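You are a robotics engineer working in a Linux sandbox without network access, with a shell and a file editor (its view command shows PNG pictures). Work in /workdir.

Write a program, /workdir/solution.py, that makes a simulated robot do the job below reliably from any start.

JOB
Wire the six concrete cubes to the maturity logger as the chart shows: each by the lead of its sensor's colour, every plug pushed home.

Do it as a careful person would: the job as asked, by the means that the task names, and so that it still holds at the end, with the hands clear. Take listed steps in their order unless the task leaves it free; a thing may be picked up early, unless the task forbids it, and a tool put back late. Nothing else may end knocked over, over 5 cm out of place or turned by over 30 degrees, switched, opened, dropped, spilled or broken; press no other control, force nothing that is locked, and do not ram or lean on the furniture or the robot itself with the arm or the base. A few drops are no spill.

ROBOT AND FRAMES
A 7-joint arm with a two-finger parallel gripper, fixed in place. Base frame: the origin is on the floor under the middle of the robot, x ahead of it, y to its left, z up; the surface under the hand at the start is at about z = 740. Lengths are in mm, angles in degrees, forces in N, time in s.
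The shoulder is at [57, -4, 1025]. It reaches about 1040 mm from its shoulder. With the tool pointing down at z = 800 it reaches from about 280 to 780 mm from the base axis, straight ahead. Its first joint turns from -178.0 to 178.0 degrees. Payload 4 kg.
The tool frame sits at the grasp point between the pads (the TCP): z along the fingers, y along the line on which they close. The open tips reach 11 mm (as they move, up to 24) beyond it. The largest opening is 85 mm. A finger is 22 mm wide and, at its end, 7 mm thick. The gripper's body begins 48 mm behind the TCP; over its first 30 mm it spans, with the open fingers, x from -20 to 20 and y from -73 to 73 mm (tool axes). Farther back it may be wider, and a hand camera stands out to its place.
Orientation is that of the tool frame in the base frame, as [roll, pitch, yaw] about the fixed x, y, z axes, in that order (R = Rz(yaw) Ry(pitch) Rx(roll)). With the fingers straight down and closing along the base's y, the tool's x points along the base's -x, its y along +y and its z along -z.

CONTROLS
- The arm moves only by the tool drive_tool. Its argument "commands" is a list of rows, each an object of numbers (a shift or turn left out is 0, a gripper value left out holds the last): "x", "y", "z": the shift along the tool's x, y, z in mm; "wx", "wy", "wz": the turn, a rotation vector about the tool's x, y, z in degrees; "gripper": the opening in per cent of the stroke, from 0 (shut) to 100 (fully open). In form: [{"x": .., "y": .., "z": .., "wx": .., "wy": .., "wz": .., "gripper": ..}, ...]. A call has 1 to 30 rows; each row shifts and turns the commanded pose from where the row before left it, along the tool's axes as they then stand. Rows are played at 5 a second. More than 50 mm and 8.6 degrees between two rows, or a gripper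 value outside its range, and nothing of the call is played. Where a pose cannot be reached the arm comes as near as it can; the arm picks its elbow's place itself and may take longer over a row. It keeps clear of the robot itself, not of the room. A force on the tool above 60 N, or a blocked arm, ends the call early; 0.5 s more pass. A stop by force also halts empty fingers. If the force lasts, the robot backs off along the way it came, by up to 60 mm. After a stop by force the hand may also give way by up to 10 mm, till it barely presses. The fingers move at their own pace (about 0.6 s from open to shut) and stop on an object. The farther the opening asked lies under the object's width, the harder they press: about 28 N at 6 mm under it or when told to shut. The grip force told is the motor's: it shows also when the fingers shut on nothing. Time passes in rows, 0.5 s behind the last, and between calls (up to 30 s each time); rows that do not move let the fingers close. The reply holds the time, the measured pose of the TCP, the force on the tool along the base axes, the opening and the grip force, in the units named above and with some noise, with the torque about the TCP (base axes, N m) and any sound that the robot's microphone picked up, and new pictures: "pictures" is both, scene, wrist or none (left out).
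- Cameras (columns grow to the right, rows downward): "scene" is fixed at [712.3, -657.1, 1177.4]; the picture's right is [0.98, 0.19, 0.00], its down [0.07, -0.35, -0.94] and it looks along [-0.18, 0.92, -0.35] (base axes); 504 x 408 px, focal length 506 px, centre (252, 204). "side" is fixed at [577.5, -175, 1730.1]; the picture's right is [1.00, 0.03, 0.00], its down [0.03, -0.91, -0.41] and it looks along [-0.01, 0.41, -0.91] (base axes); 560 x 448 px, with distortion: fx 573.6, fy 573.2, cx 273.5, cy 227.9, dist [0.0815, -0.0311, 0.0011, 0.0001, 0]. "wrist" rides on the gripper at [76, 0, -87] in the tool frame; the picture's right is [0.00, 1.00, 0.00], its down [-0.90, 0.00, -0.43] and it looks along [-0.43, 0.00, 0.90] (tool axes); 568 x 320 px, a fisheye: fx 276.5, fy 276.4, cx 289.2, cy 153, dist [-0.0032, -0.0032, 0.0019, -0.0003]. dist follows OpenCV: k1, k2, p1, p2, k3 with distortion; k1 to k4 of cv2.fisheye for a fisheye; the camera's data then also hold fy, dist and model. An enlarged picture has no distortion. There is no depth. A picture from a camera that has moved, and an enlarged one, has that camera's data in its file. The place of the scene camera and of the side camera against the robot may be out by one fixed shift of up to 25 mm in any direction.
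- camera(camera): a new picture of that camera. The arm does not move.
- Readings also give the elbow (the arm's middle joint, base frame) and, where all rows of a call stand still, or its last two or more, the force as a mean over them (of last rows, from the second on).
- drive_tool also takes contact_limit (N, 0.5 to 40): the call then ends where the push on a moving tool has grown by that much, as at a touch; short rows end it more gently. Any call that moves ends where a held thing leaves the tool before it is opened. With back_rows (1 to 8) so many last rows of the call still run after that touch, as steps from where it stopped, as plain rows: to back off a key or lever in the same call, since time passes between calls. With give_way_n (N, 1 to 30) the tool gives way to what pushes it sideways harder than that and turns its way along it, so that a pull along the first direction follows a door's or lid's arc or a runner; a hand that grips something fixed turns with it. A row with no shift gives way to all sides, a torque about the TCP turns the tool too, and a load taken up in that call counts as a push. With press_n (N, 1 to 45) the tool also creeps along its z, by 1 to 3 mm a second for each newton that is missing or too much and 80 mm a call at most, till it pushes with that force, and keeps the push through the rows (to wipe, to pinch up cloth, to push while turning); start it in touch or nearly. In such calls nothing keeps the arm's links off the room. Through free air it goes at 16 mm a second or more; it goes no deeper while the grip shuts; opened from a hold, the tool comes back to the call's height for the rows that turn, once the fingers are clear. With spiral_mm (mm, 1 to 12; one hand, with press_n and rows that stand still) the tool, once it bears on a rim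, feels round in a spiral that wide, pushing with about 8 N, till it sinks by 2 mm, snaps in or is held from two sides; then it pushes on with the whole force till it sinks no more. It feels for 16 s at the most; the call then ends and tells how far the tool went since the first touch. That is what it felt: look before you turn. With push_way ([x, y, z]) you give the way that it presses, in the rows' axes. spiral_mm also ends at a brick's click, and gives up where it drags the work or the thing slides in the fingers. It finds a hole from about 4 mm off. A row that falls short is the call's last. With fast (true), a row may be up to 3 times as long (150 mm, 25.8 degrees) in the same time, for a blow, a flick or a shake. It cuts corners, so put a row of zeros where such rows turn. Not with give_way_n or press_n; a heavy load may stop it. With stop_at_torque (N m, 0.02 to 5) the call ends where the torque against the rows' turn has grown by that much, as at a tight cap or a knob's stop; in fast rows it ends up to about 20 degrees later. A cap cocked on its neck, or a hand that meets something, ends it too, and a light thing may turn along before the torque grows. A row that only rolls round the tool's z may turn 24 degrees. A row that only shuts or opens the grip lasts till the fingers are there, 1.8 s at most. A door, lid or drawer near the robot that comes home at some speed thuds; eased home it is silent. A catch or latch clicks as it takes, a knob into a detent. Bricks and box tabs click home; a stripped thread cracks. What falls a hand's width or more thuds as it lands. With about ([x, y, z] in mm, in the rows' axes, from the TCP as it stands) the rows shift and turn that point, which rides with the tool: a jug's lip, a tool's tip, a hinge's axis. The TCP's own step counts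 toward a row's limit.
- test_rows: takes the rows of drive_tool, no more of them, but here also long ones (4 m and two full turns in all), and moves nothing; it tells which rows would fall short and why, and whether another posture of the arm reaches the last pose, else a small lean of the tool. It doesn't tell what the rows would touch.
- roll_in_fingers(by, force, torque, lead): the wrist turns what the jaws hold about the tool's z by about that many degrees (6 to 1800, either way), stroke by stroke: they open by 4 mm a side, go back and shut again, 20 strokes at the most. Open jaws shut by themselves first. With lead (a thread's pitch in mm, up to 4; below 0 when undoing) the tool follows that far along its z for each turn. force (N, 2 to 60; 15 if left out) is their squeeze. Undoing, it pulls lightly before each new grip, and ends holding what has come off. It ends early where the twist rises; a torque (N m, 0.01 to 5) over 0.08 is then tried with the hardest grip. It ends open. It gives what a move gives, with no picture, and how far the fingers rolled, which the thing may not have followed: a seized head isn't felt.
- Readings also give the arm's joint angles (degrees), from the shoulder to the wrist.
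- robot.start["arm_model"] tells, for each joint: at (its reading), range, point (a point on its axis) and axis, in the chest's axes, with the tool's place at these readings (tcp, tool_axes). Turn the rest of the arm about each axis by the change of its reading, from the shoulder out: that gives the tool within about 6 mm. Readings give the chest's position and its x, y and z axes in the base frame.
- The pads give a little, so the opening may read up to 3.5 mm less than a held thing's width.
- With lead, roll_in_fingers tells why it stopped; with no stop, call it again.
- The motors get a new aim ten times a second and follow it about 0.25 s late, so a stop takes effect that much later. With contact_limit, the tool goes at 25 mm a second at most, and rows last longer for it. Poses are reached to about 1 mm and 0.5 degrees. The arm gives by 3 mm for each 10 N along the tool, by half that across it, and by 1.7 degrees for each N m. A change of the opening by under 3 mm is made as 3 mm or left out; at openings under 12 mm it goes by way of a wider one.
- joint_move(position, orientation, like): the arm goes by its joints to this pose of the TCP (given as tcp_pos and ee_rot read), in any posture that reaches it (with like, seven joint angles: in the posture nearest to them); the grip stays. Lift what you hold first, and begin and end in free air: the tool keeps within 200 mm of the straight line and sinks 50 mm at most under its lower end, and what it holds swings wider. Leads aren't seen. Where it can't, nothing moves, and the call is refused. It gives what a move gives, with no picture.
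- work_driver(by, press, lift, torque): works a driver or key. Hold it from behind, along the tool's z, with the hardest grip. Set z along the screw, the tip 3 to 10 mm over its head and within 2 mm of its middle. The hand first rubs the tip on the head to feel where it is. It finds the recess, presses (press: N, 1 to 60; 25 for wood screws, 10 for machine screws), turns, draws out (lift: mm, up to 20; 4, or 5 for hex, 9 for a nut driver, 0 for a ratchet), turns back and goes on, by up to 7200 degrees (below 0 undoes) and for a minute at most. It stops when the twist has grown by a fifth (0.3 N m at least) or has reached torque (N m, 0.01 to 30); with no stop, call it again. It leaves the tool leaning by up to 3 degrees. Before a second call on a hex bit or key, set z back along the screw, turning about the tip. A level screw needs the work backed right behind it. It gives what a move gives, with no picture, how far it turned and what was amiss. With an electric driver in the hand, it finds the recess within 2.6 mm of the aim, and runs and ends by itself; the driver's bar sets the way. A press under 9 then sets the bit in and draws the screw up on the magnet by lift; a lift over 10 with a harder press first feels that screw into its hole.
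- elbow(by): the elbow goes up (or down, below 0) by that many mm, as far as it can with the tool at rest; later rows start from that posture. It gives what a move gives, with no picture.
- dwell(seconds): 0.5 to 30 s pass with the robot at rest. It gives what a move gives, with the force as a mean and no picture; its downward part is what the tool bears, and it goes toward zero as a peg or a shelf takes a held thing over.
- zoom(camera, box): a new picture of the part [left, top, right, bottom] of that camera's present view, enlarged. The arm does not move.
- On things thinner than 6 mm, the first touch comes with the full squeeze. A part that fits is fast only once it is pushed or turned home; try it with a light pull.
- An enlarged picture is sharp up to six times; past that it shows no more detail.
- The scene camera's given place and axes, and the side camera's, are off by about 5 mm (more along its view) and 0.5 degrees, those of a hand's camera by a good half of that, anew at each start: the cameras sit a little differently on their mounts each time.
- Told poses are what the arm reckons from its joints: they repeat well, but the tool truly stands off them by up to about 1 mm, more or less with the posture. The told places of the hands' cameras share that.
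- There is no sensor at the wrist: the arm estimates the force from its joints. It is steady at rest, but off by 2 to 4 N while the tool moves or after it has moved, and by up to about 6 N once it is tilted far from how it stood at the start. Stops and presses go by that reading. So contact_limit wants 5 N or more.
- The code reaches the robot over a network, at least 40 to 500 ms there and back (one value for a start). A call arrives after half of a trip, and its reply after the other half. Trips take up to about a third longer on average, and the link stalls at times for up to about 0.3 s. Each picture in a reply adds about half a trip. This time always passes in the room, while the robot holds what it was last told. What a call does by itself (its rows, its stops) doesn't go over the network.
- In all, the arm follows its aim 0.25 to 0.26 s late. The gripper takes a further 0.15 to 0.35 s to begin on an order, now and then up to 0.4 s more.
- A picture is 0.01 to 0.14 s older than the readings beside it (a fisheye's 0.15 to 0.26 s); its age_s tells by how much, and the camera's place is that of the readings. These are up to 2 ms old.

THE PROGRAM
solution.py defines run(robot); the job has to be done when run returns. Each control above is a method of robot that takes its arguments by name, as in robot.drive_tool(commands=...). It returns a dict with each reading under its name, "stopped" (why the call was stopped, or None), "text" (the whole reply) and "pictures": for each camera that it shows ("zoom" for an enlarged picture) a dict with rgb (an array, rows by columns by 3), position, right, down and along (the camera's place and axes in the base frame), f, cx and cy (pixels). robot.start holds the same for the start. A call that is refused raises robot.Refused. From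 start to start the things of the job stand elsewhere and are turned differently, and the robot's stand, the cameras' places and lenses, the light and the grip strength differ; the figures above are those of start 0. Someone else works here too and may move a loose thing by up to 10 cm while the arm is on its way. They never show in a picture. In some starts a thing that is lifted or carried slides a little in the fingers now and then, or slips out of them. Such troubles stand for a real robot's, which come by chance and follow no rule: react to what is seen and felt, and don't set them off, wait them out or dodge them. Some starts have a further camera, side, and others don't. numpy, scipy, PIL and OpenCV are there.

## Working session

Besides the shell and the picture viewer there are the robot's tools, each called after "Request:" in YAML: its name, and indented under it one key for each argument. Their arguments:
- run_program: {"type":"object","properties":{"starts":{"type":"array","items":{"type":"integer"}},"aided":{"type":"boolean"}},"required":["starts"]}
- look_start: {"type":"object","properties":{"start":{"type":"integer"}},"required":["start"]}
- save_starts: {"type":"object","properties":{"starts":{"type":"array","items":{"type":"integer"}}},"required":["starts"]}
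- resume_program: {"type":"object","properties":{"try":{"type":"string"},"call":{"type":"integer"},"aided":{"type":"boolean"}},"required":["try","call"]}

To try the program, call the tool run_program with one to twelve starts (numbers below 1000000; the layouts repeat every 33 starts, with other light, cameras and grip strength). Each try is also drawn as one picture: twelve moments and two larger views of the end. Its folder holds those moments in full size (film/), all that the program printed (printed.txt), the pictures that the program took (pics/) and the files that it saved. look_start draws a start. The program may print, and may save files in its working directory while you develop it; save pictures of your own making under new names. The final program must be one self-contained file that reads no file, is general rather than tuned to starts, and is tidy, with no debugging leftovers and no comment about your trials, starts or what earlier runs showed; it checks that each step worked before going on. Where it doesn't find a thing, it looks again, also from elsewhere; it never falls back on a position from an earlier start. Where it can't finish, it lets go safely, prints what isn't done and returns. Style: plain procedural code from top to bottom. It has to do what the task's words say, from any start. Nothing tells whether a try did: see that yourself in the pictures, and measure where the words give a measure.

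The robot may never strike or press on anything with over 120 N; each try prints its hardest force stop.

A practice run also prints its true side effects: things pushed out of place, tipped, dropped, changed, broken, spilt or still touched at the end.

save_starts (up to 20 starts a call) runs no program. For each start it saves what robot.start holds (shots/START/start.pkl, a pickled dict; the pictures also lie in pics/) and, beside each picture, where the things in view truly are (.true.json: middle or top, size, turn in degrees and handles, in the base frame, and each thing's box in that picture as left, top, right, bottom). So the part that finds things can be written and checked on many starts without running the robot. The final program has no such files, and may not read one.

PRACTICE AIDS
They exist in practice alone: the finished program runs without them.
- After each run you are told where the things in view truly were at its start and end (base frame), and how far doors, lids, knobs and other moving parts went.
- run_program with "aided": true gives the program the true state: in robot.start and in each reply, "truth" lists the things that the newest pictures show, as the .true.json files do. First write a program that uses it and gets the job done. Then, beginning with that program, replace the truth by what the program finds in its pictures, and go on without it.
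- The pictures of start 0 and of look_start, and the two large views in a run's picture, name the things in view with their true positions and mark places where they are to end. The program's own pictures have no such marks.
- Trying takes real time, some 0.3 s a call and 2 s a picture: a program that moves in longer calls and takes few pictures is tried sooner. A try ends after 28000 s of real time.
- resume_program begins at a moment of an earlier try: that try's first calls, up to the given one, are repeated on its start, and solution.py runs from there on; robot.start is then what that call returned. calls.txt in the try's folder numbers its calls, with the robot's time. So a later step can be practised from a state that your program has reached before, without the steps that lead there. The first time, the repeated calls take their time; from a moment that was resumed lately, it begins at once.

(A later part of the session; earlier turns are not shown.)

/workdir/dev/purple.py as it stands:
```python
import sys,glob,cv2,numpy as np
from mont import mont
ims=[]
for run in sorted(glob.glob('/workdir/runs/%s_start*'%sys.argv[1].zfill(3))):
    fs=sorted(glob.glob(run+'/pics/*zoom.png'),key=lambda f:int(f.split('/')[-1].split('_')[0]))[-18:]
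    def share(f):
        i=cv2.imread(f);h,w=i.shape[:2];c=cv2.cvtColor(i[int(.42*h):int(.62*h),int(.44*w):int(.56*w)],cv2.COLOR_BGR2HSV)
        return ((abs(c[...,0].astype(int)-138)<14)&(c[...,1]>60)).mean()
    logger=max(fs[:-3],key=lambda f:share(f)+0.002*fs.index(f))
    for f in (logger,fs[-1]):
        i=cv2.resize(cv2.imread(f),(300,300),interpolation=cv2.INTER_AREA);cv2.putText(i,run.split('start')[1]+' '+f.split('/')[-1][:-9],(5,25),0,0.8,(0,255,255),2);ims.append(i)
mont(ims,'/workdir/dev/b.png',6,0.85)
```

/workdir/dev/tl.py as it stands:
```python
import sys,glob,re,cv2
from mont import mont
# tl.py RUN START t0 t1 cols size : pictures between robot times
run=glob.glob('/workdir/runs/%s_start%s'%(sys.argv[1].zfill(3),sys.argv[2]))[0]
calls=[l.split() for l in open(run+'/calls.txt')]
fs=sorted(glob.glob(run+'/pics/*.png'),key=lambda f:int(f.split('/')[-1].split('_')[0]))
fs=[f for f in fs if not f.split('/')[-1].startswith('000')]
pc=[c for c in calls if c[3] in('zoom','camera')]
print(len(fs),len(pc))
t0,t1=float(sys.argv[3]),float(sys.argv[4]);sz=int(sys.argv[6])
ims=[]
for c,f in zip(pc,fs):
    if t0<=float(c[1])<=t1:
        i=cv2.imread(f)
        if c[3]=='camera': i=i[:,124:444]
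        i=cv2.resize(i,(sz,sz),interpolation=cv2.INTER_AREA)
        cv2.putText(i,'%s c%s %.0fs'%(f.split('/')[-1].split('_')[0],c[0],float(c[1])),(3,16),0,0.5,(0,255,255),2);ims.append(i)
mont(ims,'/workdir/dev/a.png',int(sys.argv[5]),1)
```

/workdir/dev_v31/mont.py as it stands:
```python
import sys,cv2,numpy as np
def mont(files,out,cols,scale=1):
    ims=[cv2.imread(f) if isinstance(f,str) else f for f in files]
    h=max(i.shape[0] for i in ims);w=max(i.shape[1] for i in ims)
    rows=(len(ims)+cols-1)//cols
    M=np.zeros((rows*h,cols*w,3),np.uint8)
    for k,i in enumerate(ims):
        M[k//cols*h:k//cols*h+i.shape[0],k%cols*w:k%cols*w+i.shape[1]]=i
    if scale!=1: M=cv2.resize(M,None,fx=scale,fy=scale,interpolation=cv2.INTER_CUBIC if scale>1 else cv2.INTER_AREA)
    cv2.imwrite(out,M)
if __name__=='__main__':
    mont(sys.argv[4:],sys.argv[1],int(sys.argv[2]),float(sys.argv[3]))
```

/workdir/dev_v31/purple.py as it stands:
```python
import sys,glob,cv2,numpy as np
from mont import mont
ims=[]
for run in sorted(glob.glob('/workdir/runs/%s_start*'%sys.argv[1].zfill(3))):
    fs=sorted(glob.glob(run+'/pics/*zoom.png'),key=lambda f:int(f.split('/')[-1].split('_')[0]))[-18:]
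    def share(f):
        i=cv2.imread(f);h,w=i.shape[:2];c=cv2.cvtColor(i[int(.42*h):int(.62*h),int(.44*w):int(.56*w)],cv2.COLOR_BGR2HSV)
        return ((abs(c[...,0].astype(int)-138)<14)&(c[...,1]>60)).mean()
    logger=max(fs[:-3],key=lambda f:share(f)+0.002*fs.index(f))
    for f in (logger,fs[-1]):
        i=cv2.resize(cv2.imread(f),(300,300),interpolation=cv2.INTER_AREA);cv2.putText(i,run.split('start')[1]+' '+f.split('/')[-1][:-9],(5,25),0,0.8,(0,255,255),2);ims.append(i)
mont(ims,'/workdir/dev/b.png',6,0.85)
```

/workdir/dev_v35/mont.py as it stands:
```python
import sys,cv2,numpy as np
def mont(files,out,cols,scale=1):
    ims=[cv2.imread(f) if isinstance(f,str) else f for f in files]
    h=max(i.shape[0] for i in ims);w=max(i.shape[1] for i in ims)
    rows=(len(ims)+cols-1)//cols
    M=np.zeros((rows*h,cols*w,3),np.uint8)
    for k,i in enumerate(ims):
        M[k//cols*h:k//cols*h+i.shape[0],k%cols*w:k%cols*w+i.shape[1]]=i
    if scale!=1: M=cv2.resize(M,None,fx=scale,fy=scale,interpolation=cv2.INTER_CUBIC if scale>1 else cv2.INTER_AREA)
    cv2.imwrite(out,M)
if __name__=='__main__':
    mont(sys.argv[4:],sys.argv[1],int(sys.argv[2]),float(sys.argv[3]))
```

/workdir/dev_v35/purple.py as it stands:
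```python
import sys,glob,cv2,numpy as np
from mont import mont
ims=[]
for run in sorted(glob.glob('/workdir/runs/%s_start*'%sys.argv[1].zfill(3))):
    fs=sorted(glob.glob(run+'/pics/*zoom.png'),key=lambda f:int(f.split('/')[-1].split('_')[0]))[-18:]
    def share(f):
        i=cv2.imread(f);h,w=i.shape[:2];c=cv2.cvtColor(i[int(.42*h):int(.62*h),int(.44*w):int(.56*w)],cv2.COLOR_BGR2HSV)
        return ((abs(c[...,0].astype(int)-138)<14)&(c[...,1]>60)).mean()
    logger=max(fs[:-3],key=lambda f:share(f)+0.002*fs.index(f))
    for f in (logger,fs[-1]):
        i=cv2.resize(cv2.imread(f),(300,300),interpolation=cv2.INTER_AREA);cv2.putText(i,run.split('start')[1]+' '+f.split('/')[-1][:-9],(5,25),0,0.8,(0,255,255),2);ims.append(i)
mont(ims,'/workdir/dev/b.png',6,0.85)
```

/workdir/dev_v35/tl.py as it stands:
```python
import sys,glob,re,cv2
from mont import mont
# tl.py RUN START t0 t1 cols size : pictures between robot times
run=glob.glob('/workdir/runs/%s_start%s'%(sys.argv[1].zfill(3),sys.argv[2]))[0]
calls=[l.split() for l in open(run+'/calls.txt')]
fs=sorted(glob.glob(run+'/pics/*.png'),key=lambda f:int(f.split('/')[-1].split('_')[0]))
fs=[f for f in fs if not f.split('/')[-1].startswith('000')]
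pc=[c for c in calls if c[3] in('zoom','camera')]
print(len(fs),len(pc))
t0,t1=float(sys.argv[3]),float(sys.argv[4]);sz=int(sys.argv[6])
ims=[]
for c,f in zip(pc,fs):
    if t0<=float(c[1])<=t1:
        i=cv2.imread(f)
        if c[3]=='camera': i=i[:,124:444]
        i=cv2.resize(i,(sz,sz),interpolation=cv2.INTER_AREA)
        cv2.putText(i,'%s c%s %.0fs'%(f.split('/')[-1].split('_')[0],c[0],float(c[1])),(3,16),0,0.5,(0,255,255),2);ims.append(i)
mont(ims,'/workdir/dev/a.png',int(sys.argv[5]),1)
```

Request:
run_program:
  starts: [341,356,400,401,402,403,404,405,406,407,408,409]

```text
start 341: the program ran to its end; ended at 4666 s after 2239 calls; force stops 0; side effects: ml cube purple tipped; picture: runs/036_start341/film.png
truly, at the start (base frame, mm): green probe lead middle [517.0, 374.0, 744.0]; green probe plug middle [646.0, 282.0, 746.0], turned -148.0 degrees; green probe plug middle [676.0, 301.0, 746.0], turned 32.0 degrees; red probe lead middle [887.0, 49.0, 743.0]; red probe plug middle [772.0, 173.0, 746.0], turned -140.0 degrees; red probe plug middle [793.0, 208.0, 746.0], turned -145.0 degrees; white probe lead middle [512.0, 355.0, 742.0]; white probe plug middle [582.0, 193.0, 746.0], turned -151.0 degrees; white probe plug middle [612.0, 210.0, 746.0], turned 29.0 degrees; blue probe lead middle [746.0, 4.0, 742.0]; blue probe plug middle [603.0, 112.0, 746.0], turned -146.0 degrees; blue probe plug middle [632.0, 131.0, 746.0], turned -146.0 degrees; yellow probe lead middle [543.0, 517.0, 742.0]; yellow probe plug middle [597.0, 349.0, 746.0], turned 24.0 degrees; yellow probe plug middle [630.0, 363.0, 746.0], turned 24.0 degrees; purple probe lead middle [853.0, -2.0, 743.0]
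truly, at the end (base frame, mm): green probe lead middle [361.0, 295.0, 832.0]; green probe plug middle [184.0, 419.0, 868.0], turned -160.0 degrees; green probe plug middle [499.0, 95.0, 804.0], turned -69.0 degrees; red probe lead middle [462.0, 270.0, 803.0]; red probe plug middle [289.0, 328.0, 868.0], turned 20.0 degrees; red probe plug middle [430.0, 165.0, 804.0], turned 45.0 degrees; white probe lead middle [479.0, 227.0, 805.0]; white probe plug middle [523.0, 71.0, 804.0], turned -143.0 degrees; white probe plug middle [373.0, 233.0, 868.0], turned -121.0 degrees; blue probe lead middle [580.0, 77.0, 827.0]; blue probe plug middle [641.0, -4.0, 868.0], turned -143.0 degrees; blue probe plug middle [453.0, 141.0, 804.0], turned -109.0 degrees; yellow probe lead middle [701.0, 32.0, 808.0]; yellow probe plug middle [706.0, -95.0, 868.0], turned -171.0 degrees; yellow probe plug middle [546.0, 48.0, 804.0], turned -122.0 degrees; purple probe lead middle [611.0, 99.0, 786.0]

start 356: the program ran to its end; ended at 2232 s after 1208 calls; force stops 1, the hardest at 60 N; side effects: none; picture: runs/036_start356/film.png
truly, at the start (base frame, mm): green probe lead middle [590.0, -48.0, 743.0]; green probe plug middle [538.0, -215.0, 746.0], turned -6.0 degrees; green probe plug middle [571.0, -225.0, 746.0], turned -12.0 degrees; red probe lead middle [647.0, -501.0, 743.0]; red probe plug middle [628.0, -327.0, 746.0], turned -177.0 degrees; red probe plug middle [665.0, -323.0, 746.0], turned 179.0 degrees; white probe lead middle [484.0, 104.0, 742.0]; white probe plug middle [478.0, -74.0, 746.0], turned -164.0 degrees; white probe plug middle [513.0, -64.0, 746.0], turned 16.0 degrees; blue probe lead middle [478.0, -526.0, 742.0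]; blue probe plug middle [461.0, -350.0, 746.0], turned 180.0 degrees; blue probe plug middle [496.0, -350.0, 746.0], turned 180.0 degrees; yellow probe lead middle [594.0, 91.0, 743.0]; yellow probe plug middle [616.0, -82.0, 746.0], turned 13.0 degrees; yellow probe plug middle [659.0, -77.0, 746.0], turned 16.0 degrees; purple probe lead middle [599.0, -528.0, 743.0]
truly, at the end (base frame, mm): green probe lead middle [390.0, -55.0, 865.0]; green probe plug middle [370.0, -237.0, 804.0], turned -13.0 degrees; green probe plug middle [379.0, 228.0, 868.0], turned -57.0 degrees; red probe lead middle [407.0, -91.0, 866.0]; red probe plug middle [382.0, 94.0, 868.0], turned 7.0 degrees; red probe plug middle [370.0, -138.0, 804.0], turned 168.0 degrees; white probe lead middle [432.0, -122.0, 807.0]; white probe plug middle [370.0, -270.0, 804.0], turned 163.0 degrees; white probe plug middle [365.0, -34.0, 868.0], turned -179.0 degrees; blue probe lead middle [409.0, -367.0, 828.0]; blue probe plug middle [370.0, -171.0, 804.0], turned 47.0 degrees; blue probe plug middle [380.0, -399.0, 868.0], turned -7.0 degrees; yellow probe lead middle [393.0, -337.0, 864.0]; yellow probe plug middle [378.0, -510.0, 868.0], turned 155.0 degrees; yellow probe plug middle [370.0, -303.0, 804.0], turned -167.0 degrees; purple probe lead middle [410.0, -402.0, 884.0]

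start 400: the program ran to its end; ended at 2206 s after 1221 calls; force stops 0; side effects: none; picture: runs/036_start400/film.png
truly, at the start (base frame, mm): green probe lead middle [520.0, -24.0, 743.0]; green probe plug middle [492.0, -212.0, 746.0], turned -3.0 degrees; green probe plug middle [525.0, -183.0, 746.0], turned -6.0 degrees; red probe lead middle [604.0, -563.0, 742.0]; red probe plug middle [583.0, -386.0, 746.0], turned -20.0 degrees; red probe plug middle [616.0, -398.0, 746.0], turned -20.0 degrees; white probe lead middle [559.0, -104.0, 744.0]; white probe plug middle [533.0, -262.0, 746.0], turned -3.0 degrees; white probe plug middle [567.0, -294.0, 746.0], turned -1.0 degrees; blue probe lead middle [449.0, -571.0, 742.0]; blue probe plug middle [461.0, -395.0, 746.0], turned 170.0 degrees; blue probe plug middle [495.0, -400.0, 746.0], turned 170.0 degrees; yellow probe lead middle [587.0, -49.0, 745.0]; yellow probe plug middle [620.0, -216.0, 746.0], turned -156.0 degrees; yellow probe plug middle [663.0, -214.0, 746.0], turned -155.0 degrees; purple probe lead middle [521.0, -681.0, 742.0]
truly, at the end (base frame, mm): green probe lead middle [416.0, -158.0, 856.0]; green probe plug middle [370.0, -387.0, 804.0], turned -163.0 degrees; green probe plug middle [394.0, 70.0, 868.0], turned -92.0 degrees; red probe lead middle [472.0, -149.0, 836.0]; red probe plug middle [404.0, -58.0, 868.0], turned -42.0 degrees; red probe plug middle [370.0, -288.0, 804.0], turned 11.0 degrees; white probe lead middle [431.0, -349.0, 850.0]; white probe plug middle [370.0, -420.0, 804.0], turned -111.0 degrees; white probe plug middle [406.0, -190.0, 868.0], turned 145.0 degrees; blue probe lead middle [446.0, -473.0, 808.0]; blue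 probe plug middle [370.0, -321.0, 804.0], turned 16.0 degrees; blue probe plug middle [382.0, -553.0, 868.0], turned -7.0 degrees; yellow probe lead middle [403.0, -512.0, 854.0]; yellow probe plug middle [354.0, -683.0, 868.0], turned 163.0 degrees; yellow probe plug middle [370.0, -453.0, 804.0], turned -170.0 degrees; purple probe lead middle [414.0, -599.0, 834.0]

start 401: the program ran to its end; ended at 1755 s after 973 calls; force stops 0; side effects: none; picture: runs/036_start401/film.png
truly, at the start (base frame, mm): green probe lead middle [497.0, -102.0, 743.0]; green probe plug middle [485.0, -280.0, 746.0], turned -178.0 degrees; green probe plug middle [521.0, -274.0, 746.0], turned -176.0 degrees; red probe lead middle [520.0, -561.0, 743.0]; red probe plug middle [480.0, -388.0, 746.0], turned -172.0 degrees; red probe plug middle [514.0, -385.0, 746.0], turned -177.0 degrees; white probe lead middle [433.0, -110.0, 742.0]; white probe plug middle [398.0, -283.0, 746.0], turned 174.0 degrees; white probe plug middle [433.0, -287.0, 746.0], turned -5.0 degrees; blue probe lead middle [430.0, -604.0, 742.0]; blue probe plug middle [398.0, -429.0, 746.0], turned 177.0 degrees; blue probe plug middle [433.0, -431.0, 746.0], turned 177.0 degrees; yellow probe lead middle [541.0, -8.0, 743.0]; yellow probe plug middle [547.0, -183.0, 746.0], turned 13.0 degrees; yellow probe plug middle [584.0, -180.0, 746.0], turned 9.0 degrees; purple probe lead middle [549.0, -637.0, 743.0]
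truly, at the end (base frame, mm): green probe lead middle [374.0, -138.0, 819.0]; green probe plug middle [327.0, 74.0, 868.0], turned -124.0 degrees; green probe plug middle [320.0, -386.0, 804.0], turned 145.0 degrees; red probe lead middle [386.0, -243.0, 816.0]; red probe plug middle [320.0, -288.0, 804.0], turned -18.0 degrees; red probe plug middle [337.0, -52.0, 868.0], turned -96.0 degrees; white probe lead middle [394.0, -276.0, 806.0]; white probe plug middle [320.0, -420.0, 804.0], turned -152.0 degrees; white probe plug middle [334.0, -186.0, 868.0], turned -137.0 degrees; blue probe lead middle [395.0, -452.0, 801.0]; blue probe plug middle [320.0, -321.0, 804.0], turned 21.0 degrees; blue probe plug middle [358.0, -547.0, 868.0], turned -33.0 degrees; yellow probe lead middle [381.0, -587.0, 822.0]; yellow probe plug middle [320.0, -453.0, 804.0], turned -109.0 degrees; yellow probe plug middle [339.0, -682.0, 868.0], turned -16.0 degrees; purple probe lead middle [355.0, -591.0, 854.0]

start 402: the program ran to its end; ended at 1564 s after 805 calls; force stops 0; side effects: none; picture: runs/036_start402/film.png
truly, at the start (base frame, mm): green probe lead middle [375.0, 465.0, 743.0]; green probe plug middle [495.0, 335.0, 746.0], turned 53.0 degrees; green probe plug middle [516.0, 365.0, 746.0], turned 61.0 degrees; red probe lead middle [770.0, 155.0, 744.0]; red probe plug middle [608.0, 226.0, 746.0], turned 38.0 degrees; red probe plug middle [636.0, 248.0, 746.0], turned 38.0 degrees; white probe lead middle [405.0, 375.0, 742.0]; white probe plug middle [515.0, 257.0, 746.0], turned -158.0 degrees; white probe plug middle [548.0, 270.0, 746.0], turned 22.0 degrees; blue probe lead middle [763.0, -38.0, 742.0]; blue probe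 plug middle [634.0, 81.0, 746.0], turned -163.0 degrees; blue probe plug middle [667.0, 91.0, 746.0], turned 19.0 degrees; yellow probe lead middle [452.0, 418.0, 743.0]; yellow probe plug middle [584.0, 305.0, 746.0], turned -122.0 degrees; yellow probe plug middle [609.0, 332.0, 746.0], turned -124.0 degrees; purple probe lead middle [786.0, 51.0, 742.0]
truly, at the end (base frame, mm): green probe lead middle [385.0, 278.0, 853.0]; green probe plug middle [500.0, 95.0, 804.0], turned 115.0 degrees; green probe plug middle [181.0, 428.0, 868.0], turned 40.0 degrees; red probe lead middle [415.0, 321.0, 811.0]; red probe plug middle [430.0, 165.0, 804.0], turned 71.0 degrees; red probe plug middle [271.0, 334.0, 868.0], turned -7.0 degrees; white probe lead middle [470.0, 231.0, 809.0]; white probe plug middle [523.0, 71.0, 804.0], turned -139.0 degrees; white probe plug middle [363.0, 235.0, 868.0], turned -163.0 degrees; blue probe lead middle [626.0, 32.0, 830.0]; blue probe plug middle [453.0, 141.0, 804.0], turned 82.0 degrees; blue probe plug middle [617.0, -27.0, 868.0], turned 60.0 degrees; yellow probe lead middle [643.0, 65.0, 814.0]; yellow probe plug middle [731.0, -94.0, 868.0], turned 176.0 degrees; yellow probe plug middle [546.0, 48.0, 804.0], turned -113.0 degrees; purple probe lead middle [680.0, 2.0, 834.0]

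start 403: the program ran to its end; ended at 1475 s after 782 calls; force stops 0; side effects: none; picture: runs/036_start403/film.png
truly, at the start (base frame, mm): green probe lead middle [487.0, -33.0, 742.0]; green probe plug middle [459.0, -209.0, 746.0], turned -169.0 degrees; green probe plug middle [494.0, -202.0, 746.0], turned 11.0 degrees; red probe lead middle [567.0, -442.0, 744.0]; red probe plug middle [580.0, -260.0, 746.0], turned -2.0 degrees; red probe plug middle [611.0, -280.0, 746.0], turned 0.0 degrees; white probe lead middle [437.0, 102.0, 742.0]; white probe plug middle [403.0, -73.0, 746.0], turned 178.0 degrees; white probe plug middle [442.0, -74.0, 746.0], turned -1.0 degrees; blue probe lead middle [427.0, -456.0, 742.0]; blue probe plug middle [424.0, -279.0, 746.0], turned 175.0 degrees; blue probe plug middle [459.0, -282.0, 746.0], turned 175.0 degrees; yellow probe lead middle [584.0, 32.0, 742.0]; yellow probe plug middle [556.0, -143.0, 746.0], turned -3.0 degrees; yellow probe plug middle [591.0, -145.0, 746.0], turned -4.0 degrees; purple probe lead middle [562.0, -448.0, 743.0]
truly, at the end (base frame, mm): green probe lead middle [369.0, -16.0, 847.0]; green probe plug middle [320.0, -237.0, 804.0], turned 170.0 degrees; green probe plug middle [316.0, 219.0, 868.0], turned 135.0 degrees; red probe lead middle [396.0, -93.0, 823.0]; red probe plug middle [370.0, 91.0, 868.0], turned 73.0 degrees; red probe plug middle [320.0, -138.0, 804.0], turned -151.0 degrees; white probe lead middle [386.0, -116.0, 811.0]; white probe plug middle [320.0, -269.0, 804.0], turned 161.0 degrees; white probe plug middle [333.0, -32.0, 868.0], turned 133.0 degrees; blue probe lead middle [408.0, -325.0, 809.0]; blue probe plug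 middle [320.0, -171.0, 804.0], turned 38.0 degrees; blue probe plug middle [360.0, -393.0, 868.0], turned -6.0 degrees; yellow probe lead middle [416.0, -425.0, 823.0]; yellow probe plug middle [327.0, -513.0, 868.0], turned -174.0 degrees; yellow probe plug middle [320.0, -303.0, 804.0], turned -163.0 degrees; purple probe lead middle [385.0, -442.0, 842.0]

start 404: the program ran to its end; ended at 1618 s after 838 calls; force stops 0; side effects: none; picture: runs/036_start404/film.png
truly, at the start (base frame, mm): green probe lead middle [473.0, 288.0, 743.0]; green probe plug middle [589.0, 166.0, 746.0], turned 58.0 degrees; green probe plug middle [623.0, 184.0, 746.0], turned 51.0 degrees; red probe lead middle [911.0, 84.0, 743.0]; red probe plug middle [761.0, 201.0, 746.0], turned 36.0 degrees; red probe plug middle [816.0, 210.0, 746.0], turned -116.0 degrees; white probe lead middle [427.0, 335.0, 743.0]; white probe plug middle [552.0, 209.0, 746.0], turned 48.0 degrees; white probe plug middle [571.0, 236.0, 746.0], turned -138.0 degrees; blue probe lead middle [811.0, -66.0, 742.0]; blue probe plug middle [671.0, 42.0, 746.0], turned -133.0 degrees; blue probe plug middle [695.0, 67.0, 746.0], turned -133.0 degrees; yellow probe lead middle [521.0, 452.0, 742.0]; yellow probe plug middle [644.0, 324.0, 746.0], turned 50.0 degrees; yellow probe plug middle [667.0, 351.0, 746.0], turned 50.0 degrees; purple probe lead middle [832.0, 169.0, 742.0]
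truly, at the end (base frame, mm): green probe lead middle [398.0, 264.0, 825.0]; green probe plug middle [535.0, 59.0, 804.0], turned -121.0 degrees; green probe plug middle [206.0, 382.0, 868.0], turned -142.0 degrees; red probe lead middle [454.0, 266.0, 822.0]; red probe plug middle [303.0, 290.0, 868.0], turned 120.0 degrees; red probe plug middle [465.0, 129.0, 804.0], turned 34.0 degrees; white probe lead middle [517.0, 203.0, 823.0]; white probe plug middle [558.0, 36.0, 804.0], turned -109.0 degrees; white probe plug middle [410.0, 220.0, 868.0], turned -165.0 degrees; blue probe lead middle [653.0, -4.0, 826.0]; blue probe plug middle [488.0, 106.0, 804.0], turned 65.0 degrees; blue probe plug middle [634.0, -71.0, 868.0], turned 39.0 degrees; yellow probe lead middle [739.0, -11.0, 816.0]; yellow probe plug middle [743.0, -132.0, 868.0], turned 138.0 degrees; yellow probe plug middle [582.0, 13.0, 804.0], turned -130.0 degrees; purple probe lead middle [695.0, -68.0, 849.0]

start 405: the program ran to its end; ended at 1703 s after 948 calls; force stops 0; side effects: none; picture: runs/036_start405/film.png
truly, at the start (base frame, mm): green probe lead middle [471.0, 362.0, 742.0]; green probe plug middle [597.0, 238.0, 746.0], turned -129.0 degrees; green probe plug middle [619.0, 265.0, 746.0], turned 51.0 degrees; red probe lead middle [875.0, 51.0, 742.0]; red probe plug middle [760.0, 186.0, 746.0], turned 35.0 degrees; red probe plug middle [789.0, 206.0, 746.0], turned 35.0 degrees; white probe lead middle [401.0, 333.0, 742.0]; white probe plug middle [507.0, 192.0, 746.0], turned -137.0 degrees; white probe plug middle [533.0, 216.0, 746.0], turned 43.0 degrees; blue probe lead middle [779.0, -3.0, 743.0]; blue probe plug middle [627.0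, 99.0, 746.0], turned 52.0 degrees; blue probe plug middle [667.0, 111.0, 746.0], turned 23.0 degrees; yellow probe lead middle [482.0, 537.0, 742.0]; yellow probe plug middle [547.0, 373.0, 746.0], turned 27.0 degrees; yellow probe plug middle [578.0, 389.0, 746.0], turned 27.0 degrees; purple probe lead middle [776.0, 71.0, 743.0]
truly, at the end (base frame, mm): green probe lead middle [393.0, 271.0, 831.0]; green probe plug middle [535.0, 59.0, 804.0], turned -122.0 degrees; green probe plug middle [227.0, 402.0, 868.0], turned -95.0 degrees; red probe lead middle [437.0, 260.0, 814.0]; red probe plug middle [309.0, 302.0, 868.0], turned 71.0 degrees; red probe plug middle [465.0, 129.0, 804.0], turned 77.0 degrees; white probe lead middle [509.0, 186.0, 810.0]; white probe plug middle [558.0, 36.0, 804.0], turned -108.0 degrees; white probe plug middle [404.0, 205.0, 868.0], turned -167.0 degrees; blue probe lead middle [661.0, 19.0, 815.0]; blue probe plug middle [488.0, 106.0, 804.0], turned 68.0 degrees; blue probe plug middle [638.0, -68.0, 868.0], turned -3.0 degrees; yellow probe lead middle [737.0, -34.0, 817.0]; yellow probe plug middle [733.0, -164.0, 868.0], turned 94.0 degrees; yellow probe plug middle [582.0, 13.0, 804.0], turned -141.0 degrees; purple probe lead middle [708.0, -86.0, 836.0]

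start 406: the program ran to its end; ended at 1880 s after 807 calls; force stops 0; side effects: none; picture: runs/036_start406/film.png
truly, at the start (base frame, mm): green probe lead middle [476.0, 434.0, 743.0]; green probe plug middle [603.0, 324.0, 746.0], turned 37.0 degrees; green probe plug middle [633.0, 348.0, 746.0], turned 57.0 degrees; red probe lead middle [842.0, 166.0, 742.0]; red probe plug middle [713.0, 287.0, 746.0], turned 41.0 degrees; red probe plug middle [740.0, 310.0, 746.0], turned 41.0 degrees; white probe lead middle [379.0, 453.0, 743.0]; white probe plug middle [485.0, 312.0, 746.0], turned -137.0 degrees; white probe plug middle [511.0, 336.0, 746.0], turned -132.0 degrees; blue probe lead middle [759.0, 65.0, 742.0]; blue probe plug middle [624.0, 179.0, 746.0], turned -136.0 degrees; blue probe plug middle [649.0, 203.0, 746.0], turned -136.0 degrees; yellow probe lead middle [455.0, 583.0, 742.0]; yellow probe plug middle [559.0, 441.0, 746.0], turned 42.0 degrees; yellow probe plug middle [585.0, 464.0, 746.0], turned 42.0 degrees; purple probe lead middle [793.0, 139.0, 742.0]
truly, at the end (base frame, mm): green probe lead middle [357.0, 360.0, 853.0]; green probe plug middle [192.0, 498.0, 868.0], turned 176.0 degrees; green probe plug middle [500.0, 165.0, 804.0], turned -112.0 degrees; red probe lead middle [384.0, 391.0, 818.0]; red probe plug middle [258.0, 384.0, 868.0], turned 130.0 degrees; red probe plug middle [429.0, 235.0, 804.0], turned 87.0 degrees; white probe lead middle [439.0, 309.0, 818.0]; white probe plug middle [523.0, 142.0, 804.0], turned -148.0 degrees; white probe plug middle [375.0, 321.0, 868.0], turned 44.0 degrees; blue probe lead middle [638.0, 156.0, 811.0]; blue probe plug middle [453.0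, 212.0, 804.0], turned 38.0 degrees; blue probe plug middle [657.0, 73.0, 868.0], turned 51.0 degrees; yellow probe lead middle [705.0, 98.0, 823.0]; yellow probe plug middle [719.0, -37.0, 868.0], turned -171.0 degrees; yellow probe plug middle [546.0, 119.0, 804.0], turned -119.0 degrees; purple probe lead middle [683.0, 52.0, 845.0]

start 407: the program ran to its end; ended at 2212 s after 1222 calls; force stops 0; side effects: none; picture: runs/036_start407/film.png
truly, at the start (base frame, mm): green probe lead middle [517.0, 374.0, 744.0]; green probe plug middle [646.0, 282.0, 746.0], turned -148.0 degrees; green probe plug middle [676.0, 301.0, 746.0], turned 32.0 degrees; red probe lead middle [887.0, 49.0, 743.0]; red probe plug middle [772.0, 173.0, 746.0], turned -140.0 degrees; red probe plug middle [793.0, 208.0, 746.0], turned -145.0 degrees; white probe lead middle [512.0, 355.0, 742.0]; white probe plug middle [582.0, 192.0, 746.0], turned -151.0 degrees; white probe plug middle [613.0, 210.0, 746.0], turned 29.0 degrees; blue probe lead middle [746.0, 4.0, 742.0]; blue probe plug middle [603.0, 112.0, 746.0], turned -146.0 degrees; blue probe plug middle [632.0, 131.0, 746.0], turned -146.0 degrees; yellow probe lead middle [543.0, 517.0, 742.0]; yellow probe plug middle [598.0, 348.0, 746.0], turned 24.0 degrees; yellow probe plug middle [630.0, 362.0, 746.0], turned 24.0 degrees; purple probe lead middle [853.0, -3.0, 743.0]
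truly, at the end (base frame, mm): green probe lead middle [337.0, 300.0, 845.0]; green probe plug middle [185.0, 419.0, 868.0], turned -170.0 degrees; green probe plug middle [500.0, 95.0, 804.0], turned -126.0 degrees; red probe lead middle [442.0, 210.0, 856.0]; red probe plug middle [266.0, 324.0, 868.0], turned -13.0 degrees; red probe plug middle [430.0, 164.0, 804.0], turned 42.0 degrees; white probe lead middle [501.0, 178.0, 816.0]; white probe plug middle [523.0, 71.0, 804.0], turned -155.0 degrees; white probe plug middle [371.0, 235.0, 868.0], turned 19.0 degrees; blue probe lead middle [609.0, 116.0, 805.0]; blue probe plug middle [453.0, 141.0, 804.0], turned -47.0 degrees; blue probe plug middle [643.0, 1.0, 868.0], turned -7.0 degrees; yellow probe lead middle [715.0, 20.0, 834.0]; yellow probe plug middle [721.0, -104.0, 868.0], turned -83.0 degrees; yellow probe plug middle [546.0, 48.0, 804.0], turned -110.0 degrees; purple probe lead middle [690.0, -9.0, 829.0]

start 408: the program ran to its end; ended at 2393 s after 1216 calls; force stops 0; side effects: none; picture: runs/036_start408/film.png
truly, at the start (base frame, mm): green probe lead middle [571.0, -163.0, 742.0]; green probe plug middle [539.0, -338.0, 746.0], turned 175.0 degrees; green probe plug middle [574.0, -338.0, 746.0], turned -5.0 degrees; red probe lead middle [557.0, -679.0, 743.0]; red probe plug middle [561.0, -510.0, 746.0], turned 171.0 degrees; red probe plug middle [595.0, -500.0, 746.0], turned 173.0 degrees; white probe lead middle [432.0, -58.0, 742.0]; white probe plug middle [428.0, -236.0, 746.0], turned -160.0 degrees; white probe plug middle [462.0, -224.0, 746.0], turned 20.0 degrees; blue probe lead middle [421.0, -546.0, 742.0]; blue probe plug middle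 [416.0, -368.0, 746.0], turned 156.0 degrees; blue probe plug middle [448.0, -382.0, 746.0], turned 156.0 degrees; yellow probe lead middle [615.0, -41.0, 743.0]; yellow probe plug middle [569.0, -211.0, 746.0], turned -2.0 degrees; yellow probe plug middle [603.0, -217.0, 746.0], turned -10.0 degrees; purple probe lead middle [513.0, -584.0, 743.0]
truly, at the end (base frame, mm): green probe lead middle [361.0, -104.0, 872.0]; green probe plug middle [307.0, 116.0, 868.0], turned 83.0 degrees; green probe plug middle [320.0, -336.0, 804.0], turned -178.0 degrees; red probe lead middle [427.0, -179.0, 803.0]; red probe plug middle [379.0, -19.0, 868.0], turned 179.0 degrees; red probe plug middle [320.0, -238.0, 804.0], turned 37.0 degrees; white probe lead middle [400.0, -236.0, 811.0]; white probe plug middle [320.0, -370.0, 804.0], turned 167.0 degrees; white probe plug middle [328.0, -145.0, 868.0], turned -168.0 degrees; blue probe lead middle [403.0, -413.0, 805.0]; blue probe plug middle [320.0, -271.0, 804.0], turned 9.0 degrees; blue probe plug middle [344.0, -511.0, 868.0], turned 22.0 degrees; yellow probe lead middle [402.0, -540.0, 831.0]; yellow probe plug middle [317.0, -639.0, 868.0], turned 173.0 degrees; yellow probe plug middle [320.0, -403.0, 804.0], turned 163.0 degrees; purple probe lead middle [353.0, -560.0, 849.0]

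start 409: the program ran to its end; ended at 1745 s after 913 calls; force stops 0; side effects: none; picture: runs/036_start409/film.png
truly, at the start (base frame, mm): green probe lead middle [554.0, -39.0, 743.0]; green probe plug middle [526.0, -214.0, 746.0], turned 179.0 degrees; green probe plug middle [561.0, -215.0, 746.0], turned 179.0 degrees; red probe lead middle [532.0, -476.0, 744.0]; red probe plug middle [574.0, -301.0, 746.0], turned 165.0 degrees; red probe plug middle [603.0, -319.0, 746.0], turned 167.0 degrees; white probe lead middle [432.0, -57.0, 742.0]; white probe plug middle [452.0, -234.0, 746.0], turned -149.0 degrees; white probe plug middle [482.0, -216.0, 746.0], turned 31.0 degrees; blue probe lead middle [433.0, -518.0, 742.0]; blue probe plug middle [421.0, -342.0, 746.0], turned 178.0 degrees; blue probe plug middle [456.0, -343.0, 746.0], turned 178.0 degrees; yellow probe lead middle [564.0, 106.0, 743.0]; yellow probe plug middle [549.0, -65.0, 746.0], turned -13.0 degrees; yellow probe plug middle [580.0, -73.0, 746.0], turned -162.0 degrees; purple probe lead middle [498.0, -483.0, 742.0]
truly, at the end (base frame, mm): green probe lead middle [366.0, 14.0, 852.0]; green probe plug middle [320.0, -237.0, 804.0], turned -148.0 degrees; green probe plug middle [329.0, 228.0, 868.0], turned -49.0 degrees; red probe lead middle [378.0, -39.0, 834.0]; red probe plug middle [353.0, 93.0, 868.0], turned 164.0 degrees; red probe plug middle [320.0, -138.0, 804.0], turned 165.0 degrees; white probe lead middle [380.0, -126.0, 815.0]; white probe plug middle [320.0, -270.0, 804.0], turned -152.0 degrees; white probe plug middle [334.0, -34.0, 868.0], turned 119.0 degrees; blue probe lead middle [389.0, -363.0, 820.0]; blue probe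 plug middle [320.0, -171.0, 804.0], turned 52.0 degrees; blue probe plug middle [350.0, -413.0, 868.0], turned -2.0 degrees; yellow probe lead middle [411.0, -415.0, 823.0]; yellow probe plug middle [330.0, -536.0, 868.0], turned -171.0 degrees; yellow probe plug middle [320.0, -303.0, 804.0], turned 166.0 degrees; purple probe lead middle [384.0, -450.0, 833.0]
```

```bash
cd /workdir; md5sum solution.py old/final3.py; wc -c runs/036_*/printed.txt; cd dev; export PYTHONDONTWRITEBYTECODE=1; OMP_NUM_THREADS=1 python3 cs.py 036; python3 purple.py 36
```

```text
82fc57ae546d5ea5e5eab52ae6af1aa6  solution.py
82fc57ae546d5ea5e5eab52ae6af1aa6  old/final3.py
0 runs/036_start341/printed.txt
0 runs/036_start356/printed.txt
0 runs/036_start400/printed.txt
0 runs/036_start401/printed.txt
0 runs/036_start402/printed.txt
0 runs/036_start403/printed.txt
0 runs/036_start404/printed.txt
0 runs/036_start405/printed.txt
0 runs/036_start406/printed.txt
0 runs/036_start407/printed.txt
0 runs/036_start408/printed.txt
0 runs/036_start409/printed.txt
0 total
/036_start341 {'red': (21, [265, 324]), 'yellow': (14, [721, -103]), 'green': (None, [185, 419]), 'blue': (9, [644, 1]), 'purple': (None, [809, -206]), 'white': (9, [369, 237])}
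/036_start356 {'red': (9, [382, 90]), 'yellow': (32, [366, -536]), 'green': (10, [379, 223]), 'blue': (10, [381, -406]), 'purple': (6, [401, -661]), 'white': (4, [365, -34])}
/036_start400 {'red': (3, [402, -57]), 'yellow': (6, [353, -681]), 'green': (2, [393, 70]), 'blue': (2, [381, -553]), 'purple': (5, [373, -800]), 'white': (5, [405, -187])}
/036_start401 {'red': (9, [340, -54]), 'yellow': (11, [340, -685]), 'green': (9, [331, 72]), 'blue': (10, [360, -550]), 'purple': (10, [329, -821]), 'white': (10, [338, -187])}
/036_start402 {'red': (3, [271, 335]), 'yellow': (4, [730, -94]), 'green': (2, [182, 428]), 'blue': (1, [618, -27]), 'purple': (5, [817, -196]), 'white': (5, [361, 237])}
/036_start403 {'red': (8, [365, 93]), 'yellow': (8, [325, -512]), 'green': (6, [312, 220]), 'blue': (7, [356, -392]), 'purple': (8, [314, -653]), 'white': (7, [329, -28])}
/036_start404 {'red': (5, [303, 292]), 'yellow': (7, [742, -129]), 'green': (6, [205, 384]), 'blue': (7, [632, -68]), 'purple': (5, [812, -243]), 'white': (7, [409, 222])}
/036_start405 {'red': (1, [310, 300]), 'yellow': (2, [733, -165]), 'green': (4, [229, 399]), 'blue': (3, [638, -69]), 'purple': (1, [854, -226]), 'white': (1, [403, 203])}
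/036_start406 {'red': (4, [260, 384]), 'yellow': (4, [720, -37]), 'green': (6, [195, 498]), 'blue': (3, [658, 72]), 'purple': (2, [783, -156]), 'white': (2, [375, 321])}
/036_start407 {'red': (5, [262, 325]), 'yellow': (7, [717, -101]), 'green': (8, [180, 422]), 'blue': (7, [639, 5]), 'purple': (7, [806, -205]), 'white': (6, [367, 237])}
/036_start408 {'red': (None, [368, -16]), 'yellow': (2, [319, -639]), 'green': (8, [308, 111]), 'blue': (6, [346, -514]), 'purple': (2, [343, -761]), 'white': (7, [328, -139])}
/036_start409 {'red': (6, [354, 93]), 'yellow': (6, [332, -535]), 'green': (7, [331, 226]), 'blue': (6, [352, -415]), 'purple': (7, [360, -662]), 'white': (8, [336, -30])}
```

View /workdir/dev/b.png

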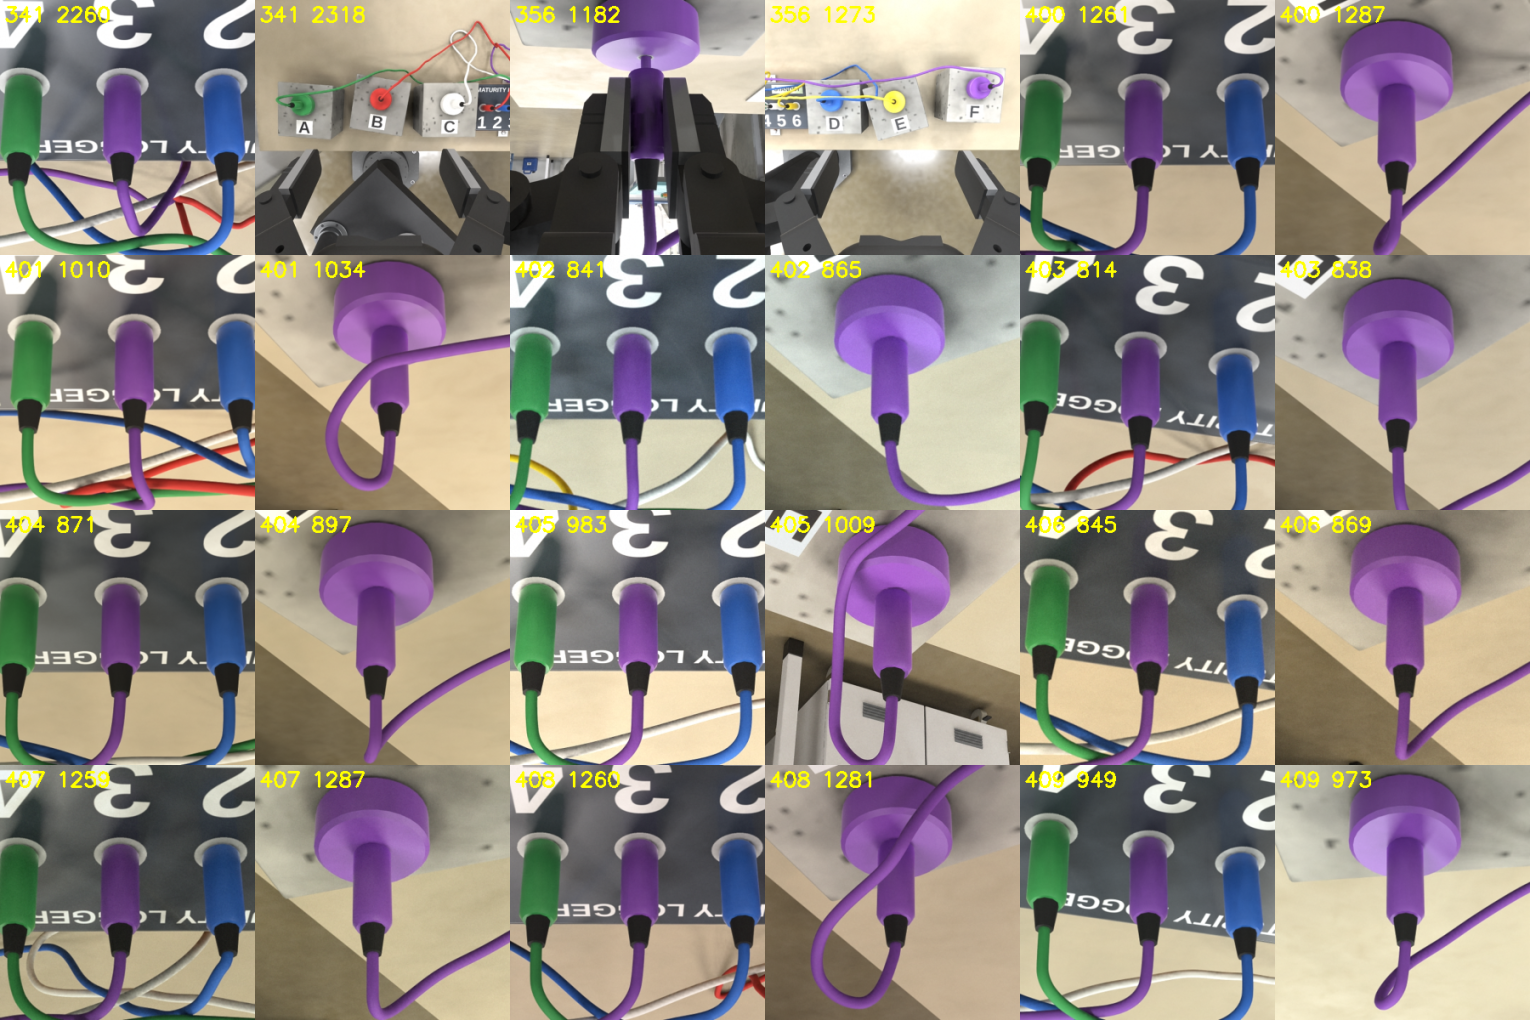

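View /workdir/runs/036_start341/film.png

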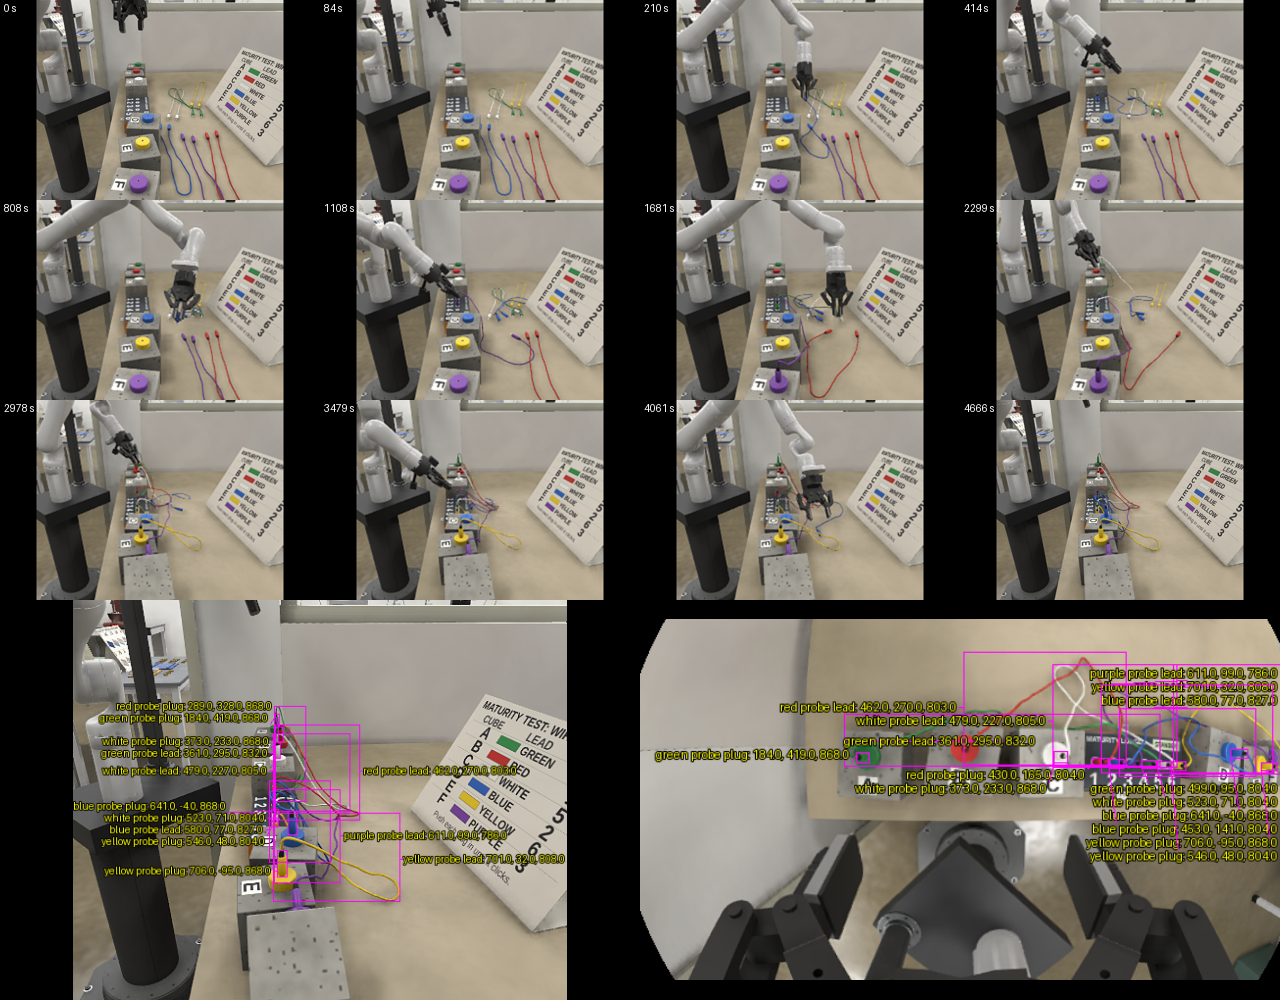

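```bash
cd /workdir/dev; export PYTHONDONTWRITEBYTECODE=1; python3 tl.py 36 341 2290 2990 11 160; cp a.png b.png; python3 tl.py 36 356 1850 2240 8 160; cp a.png c.png; python3 cg.py 036:356 036:400 036:401 036:402 036:403 036:404 036:405 036:406 036:407 036:408 036:409 | wc -l; python3 - <<'E'
import glob,cv2
from mont import mont
ims=[]
for n in (400,407,408,406):
    fs=sorted(glob.glob('/workdir/runs/036_start%d/film/*.png'%n))
    ims+=[cv2.resize(cv2.imread(f),(300,243),interpolation=cv2.INTER_AREA) for f in fs[6:]]
mont(ims,'/workdir/dev/a.png',6,1)
E
```

```text
267 267
161 161
192
```

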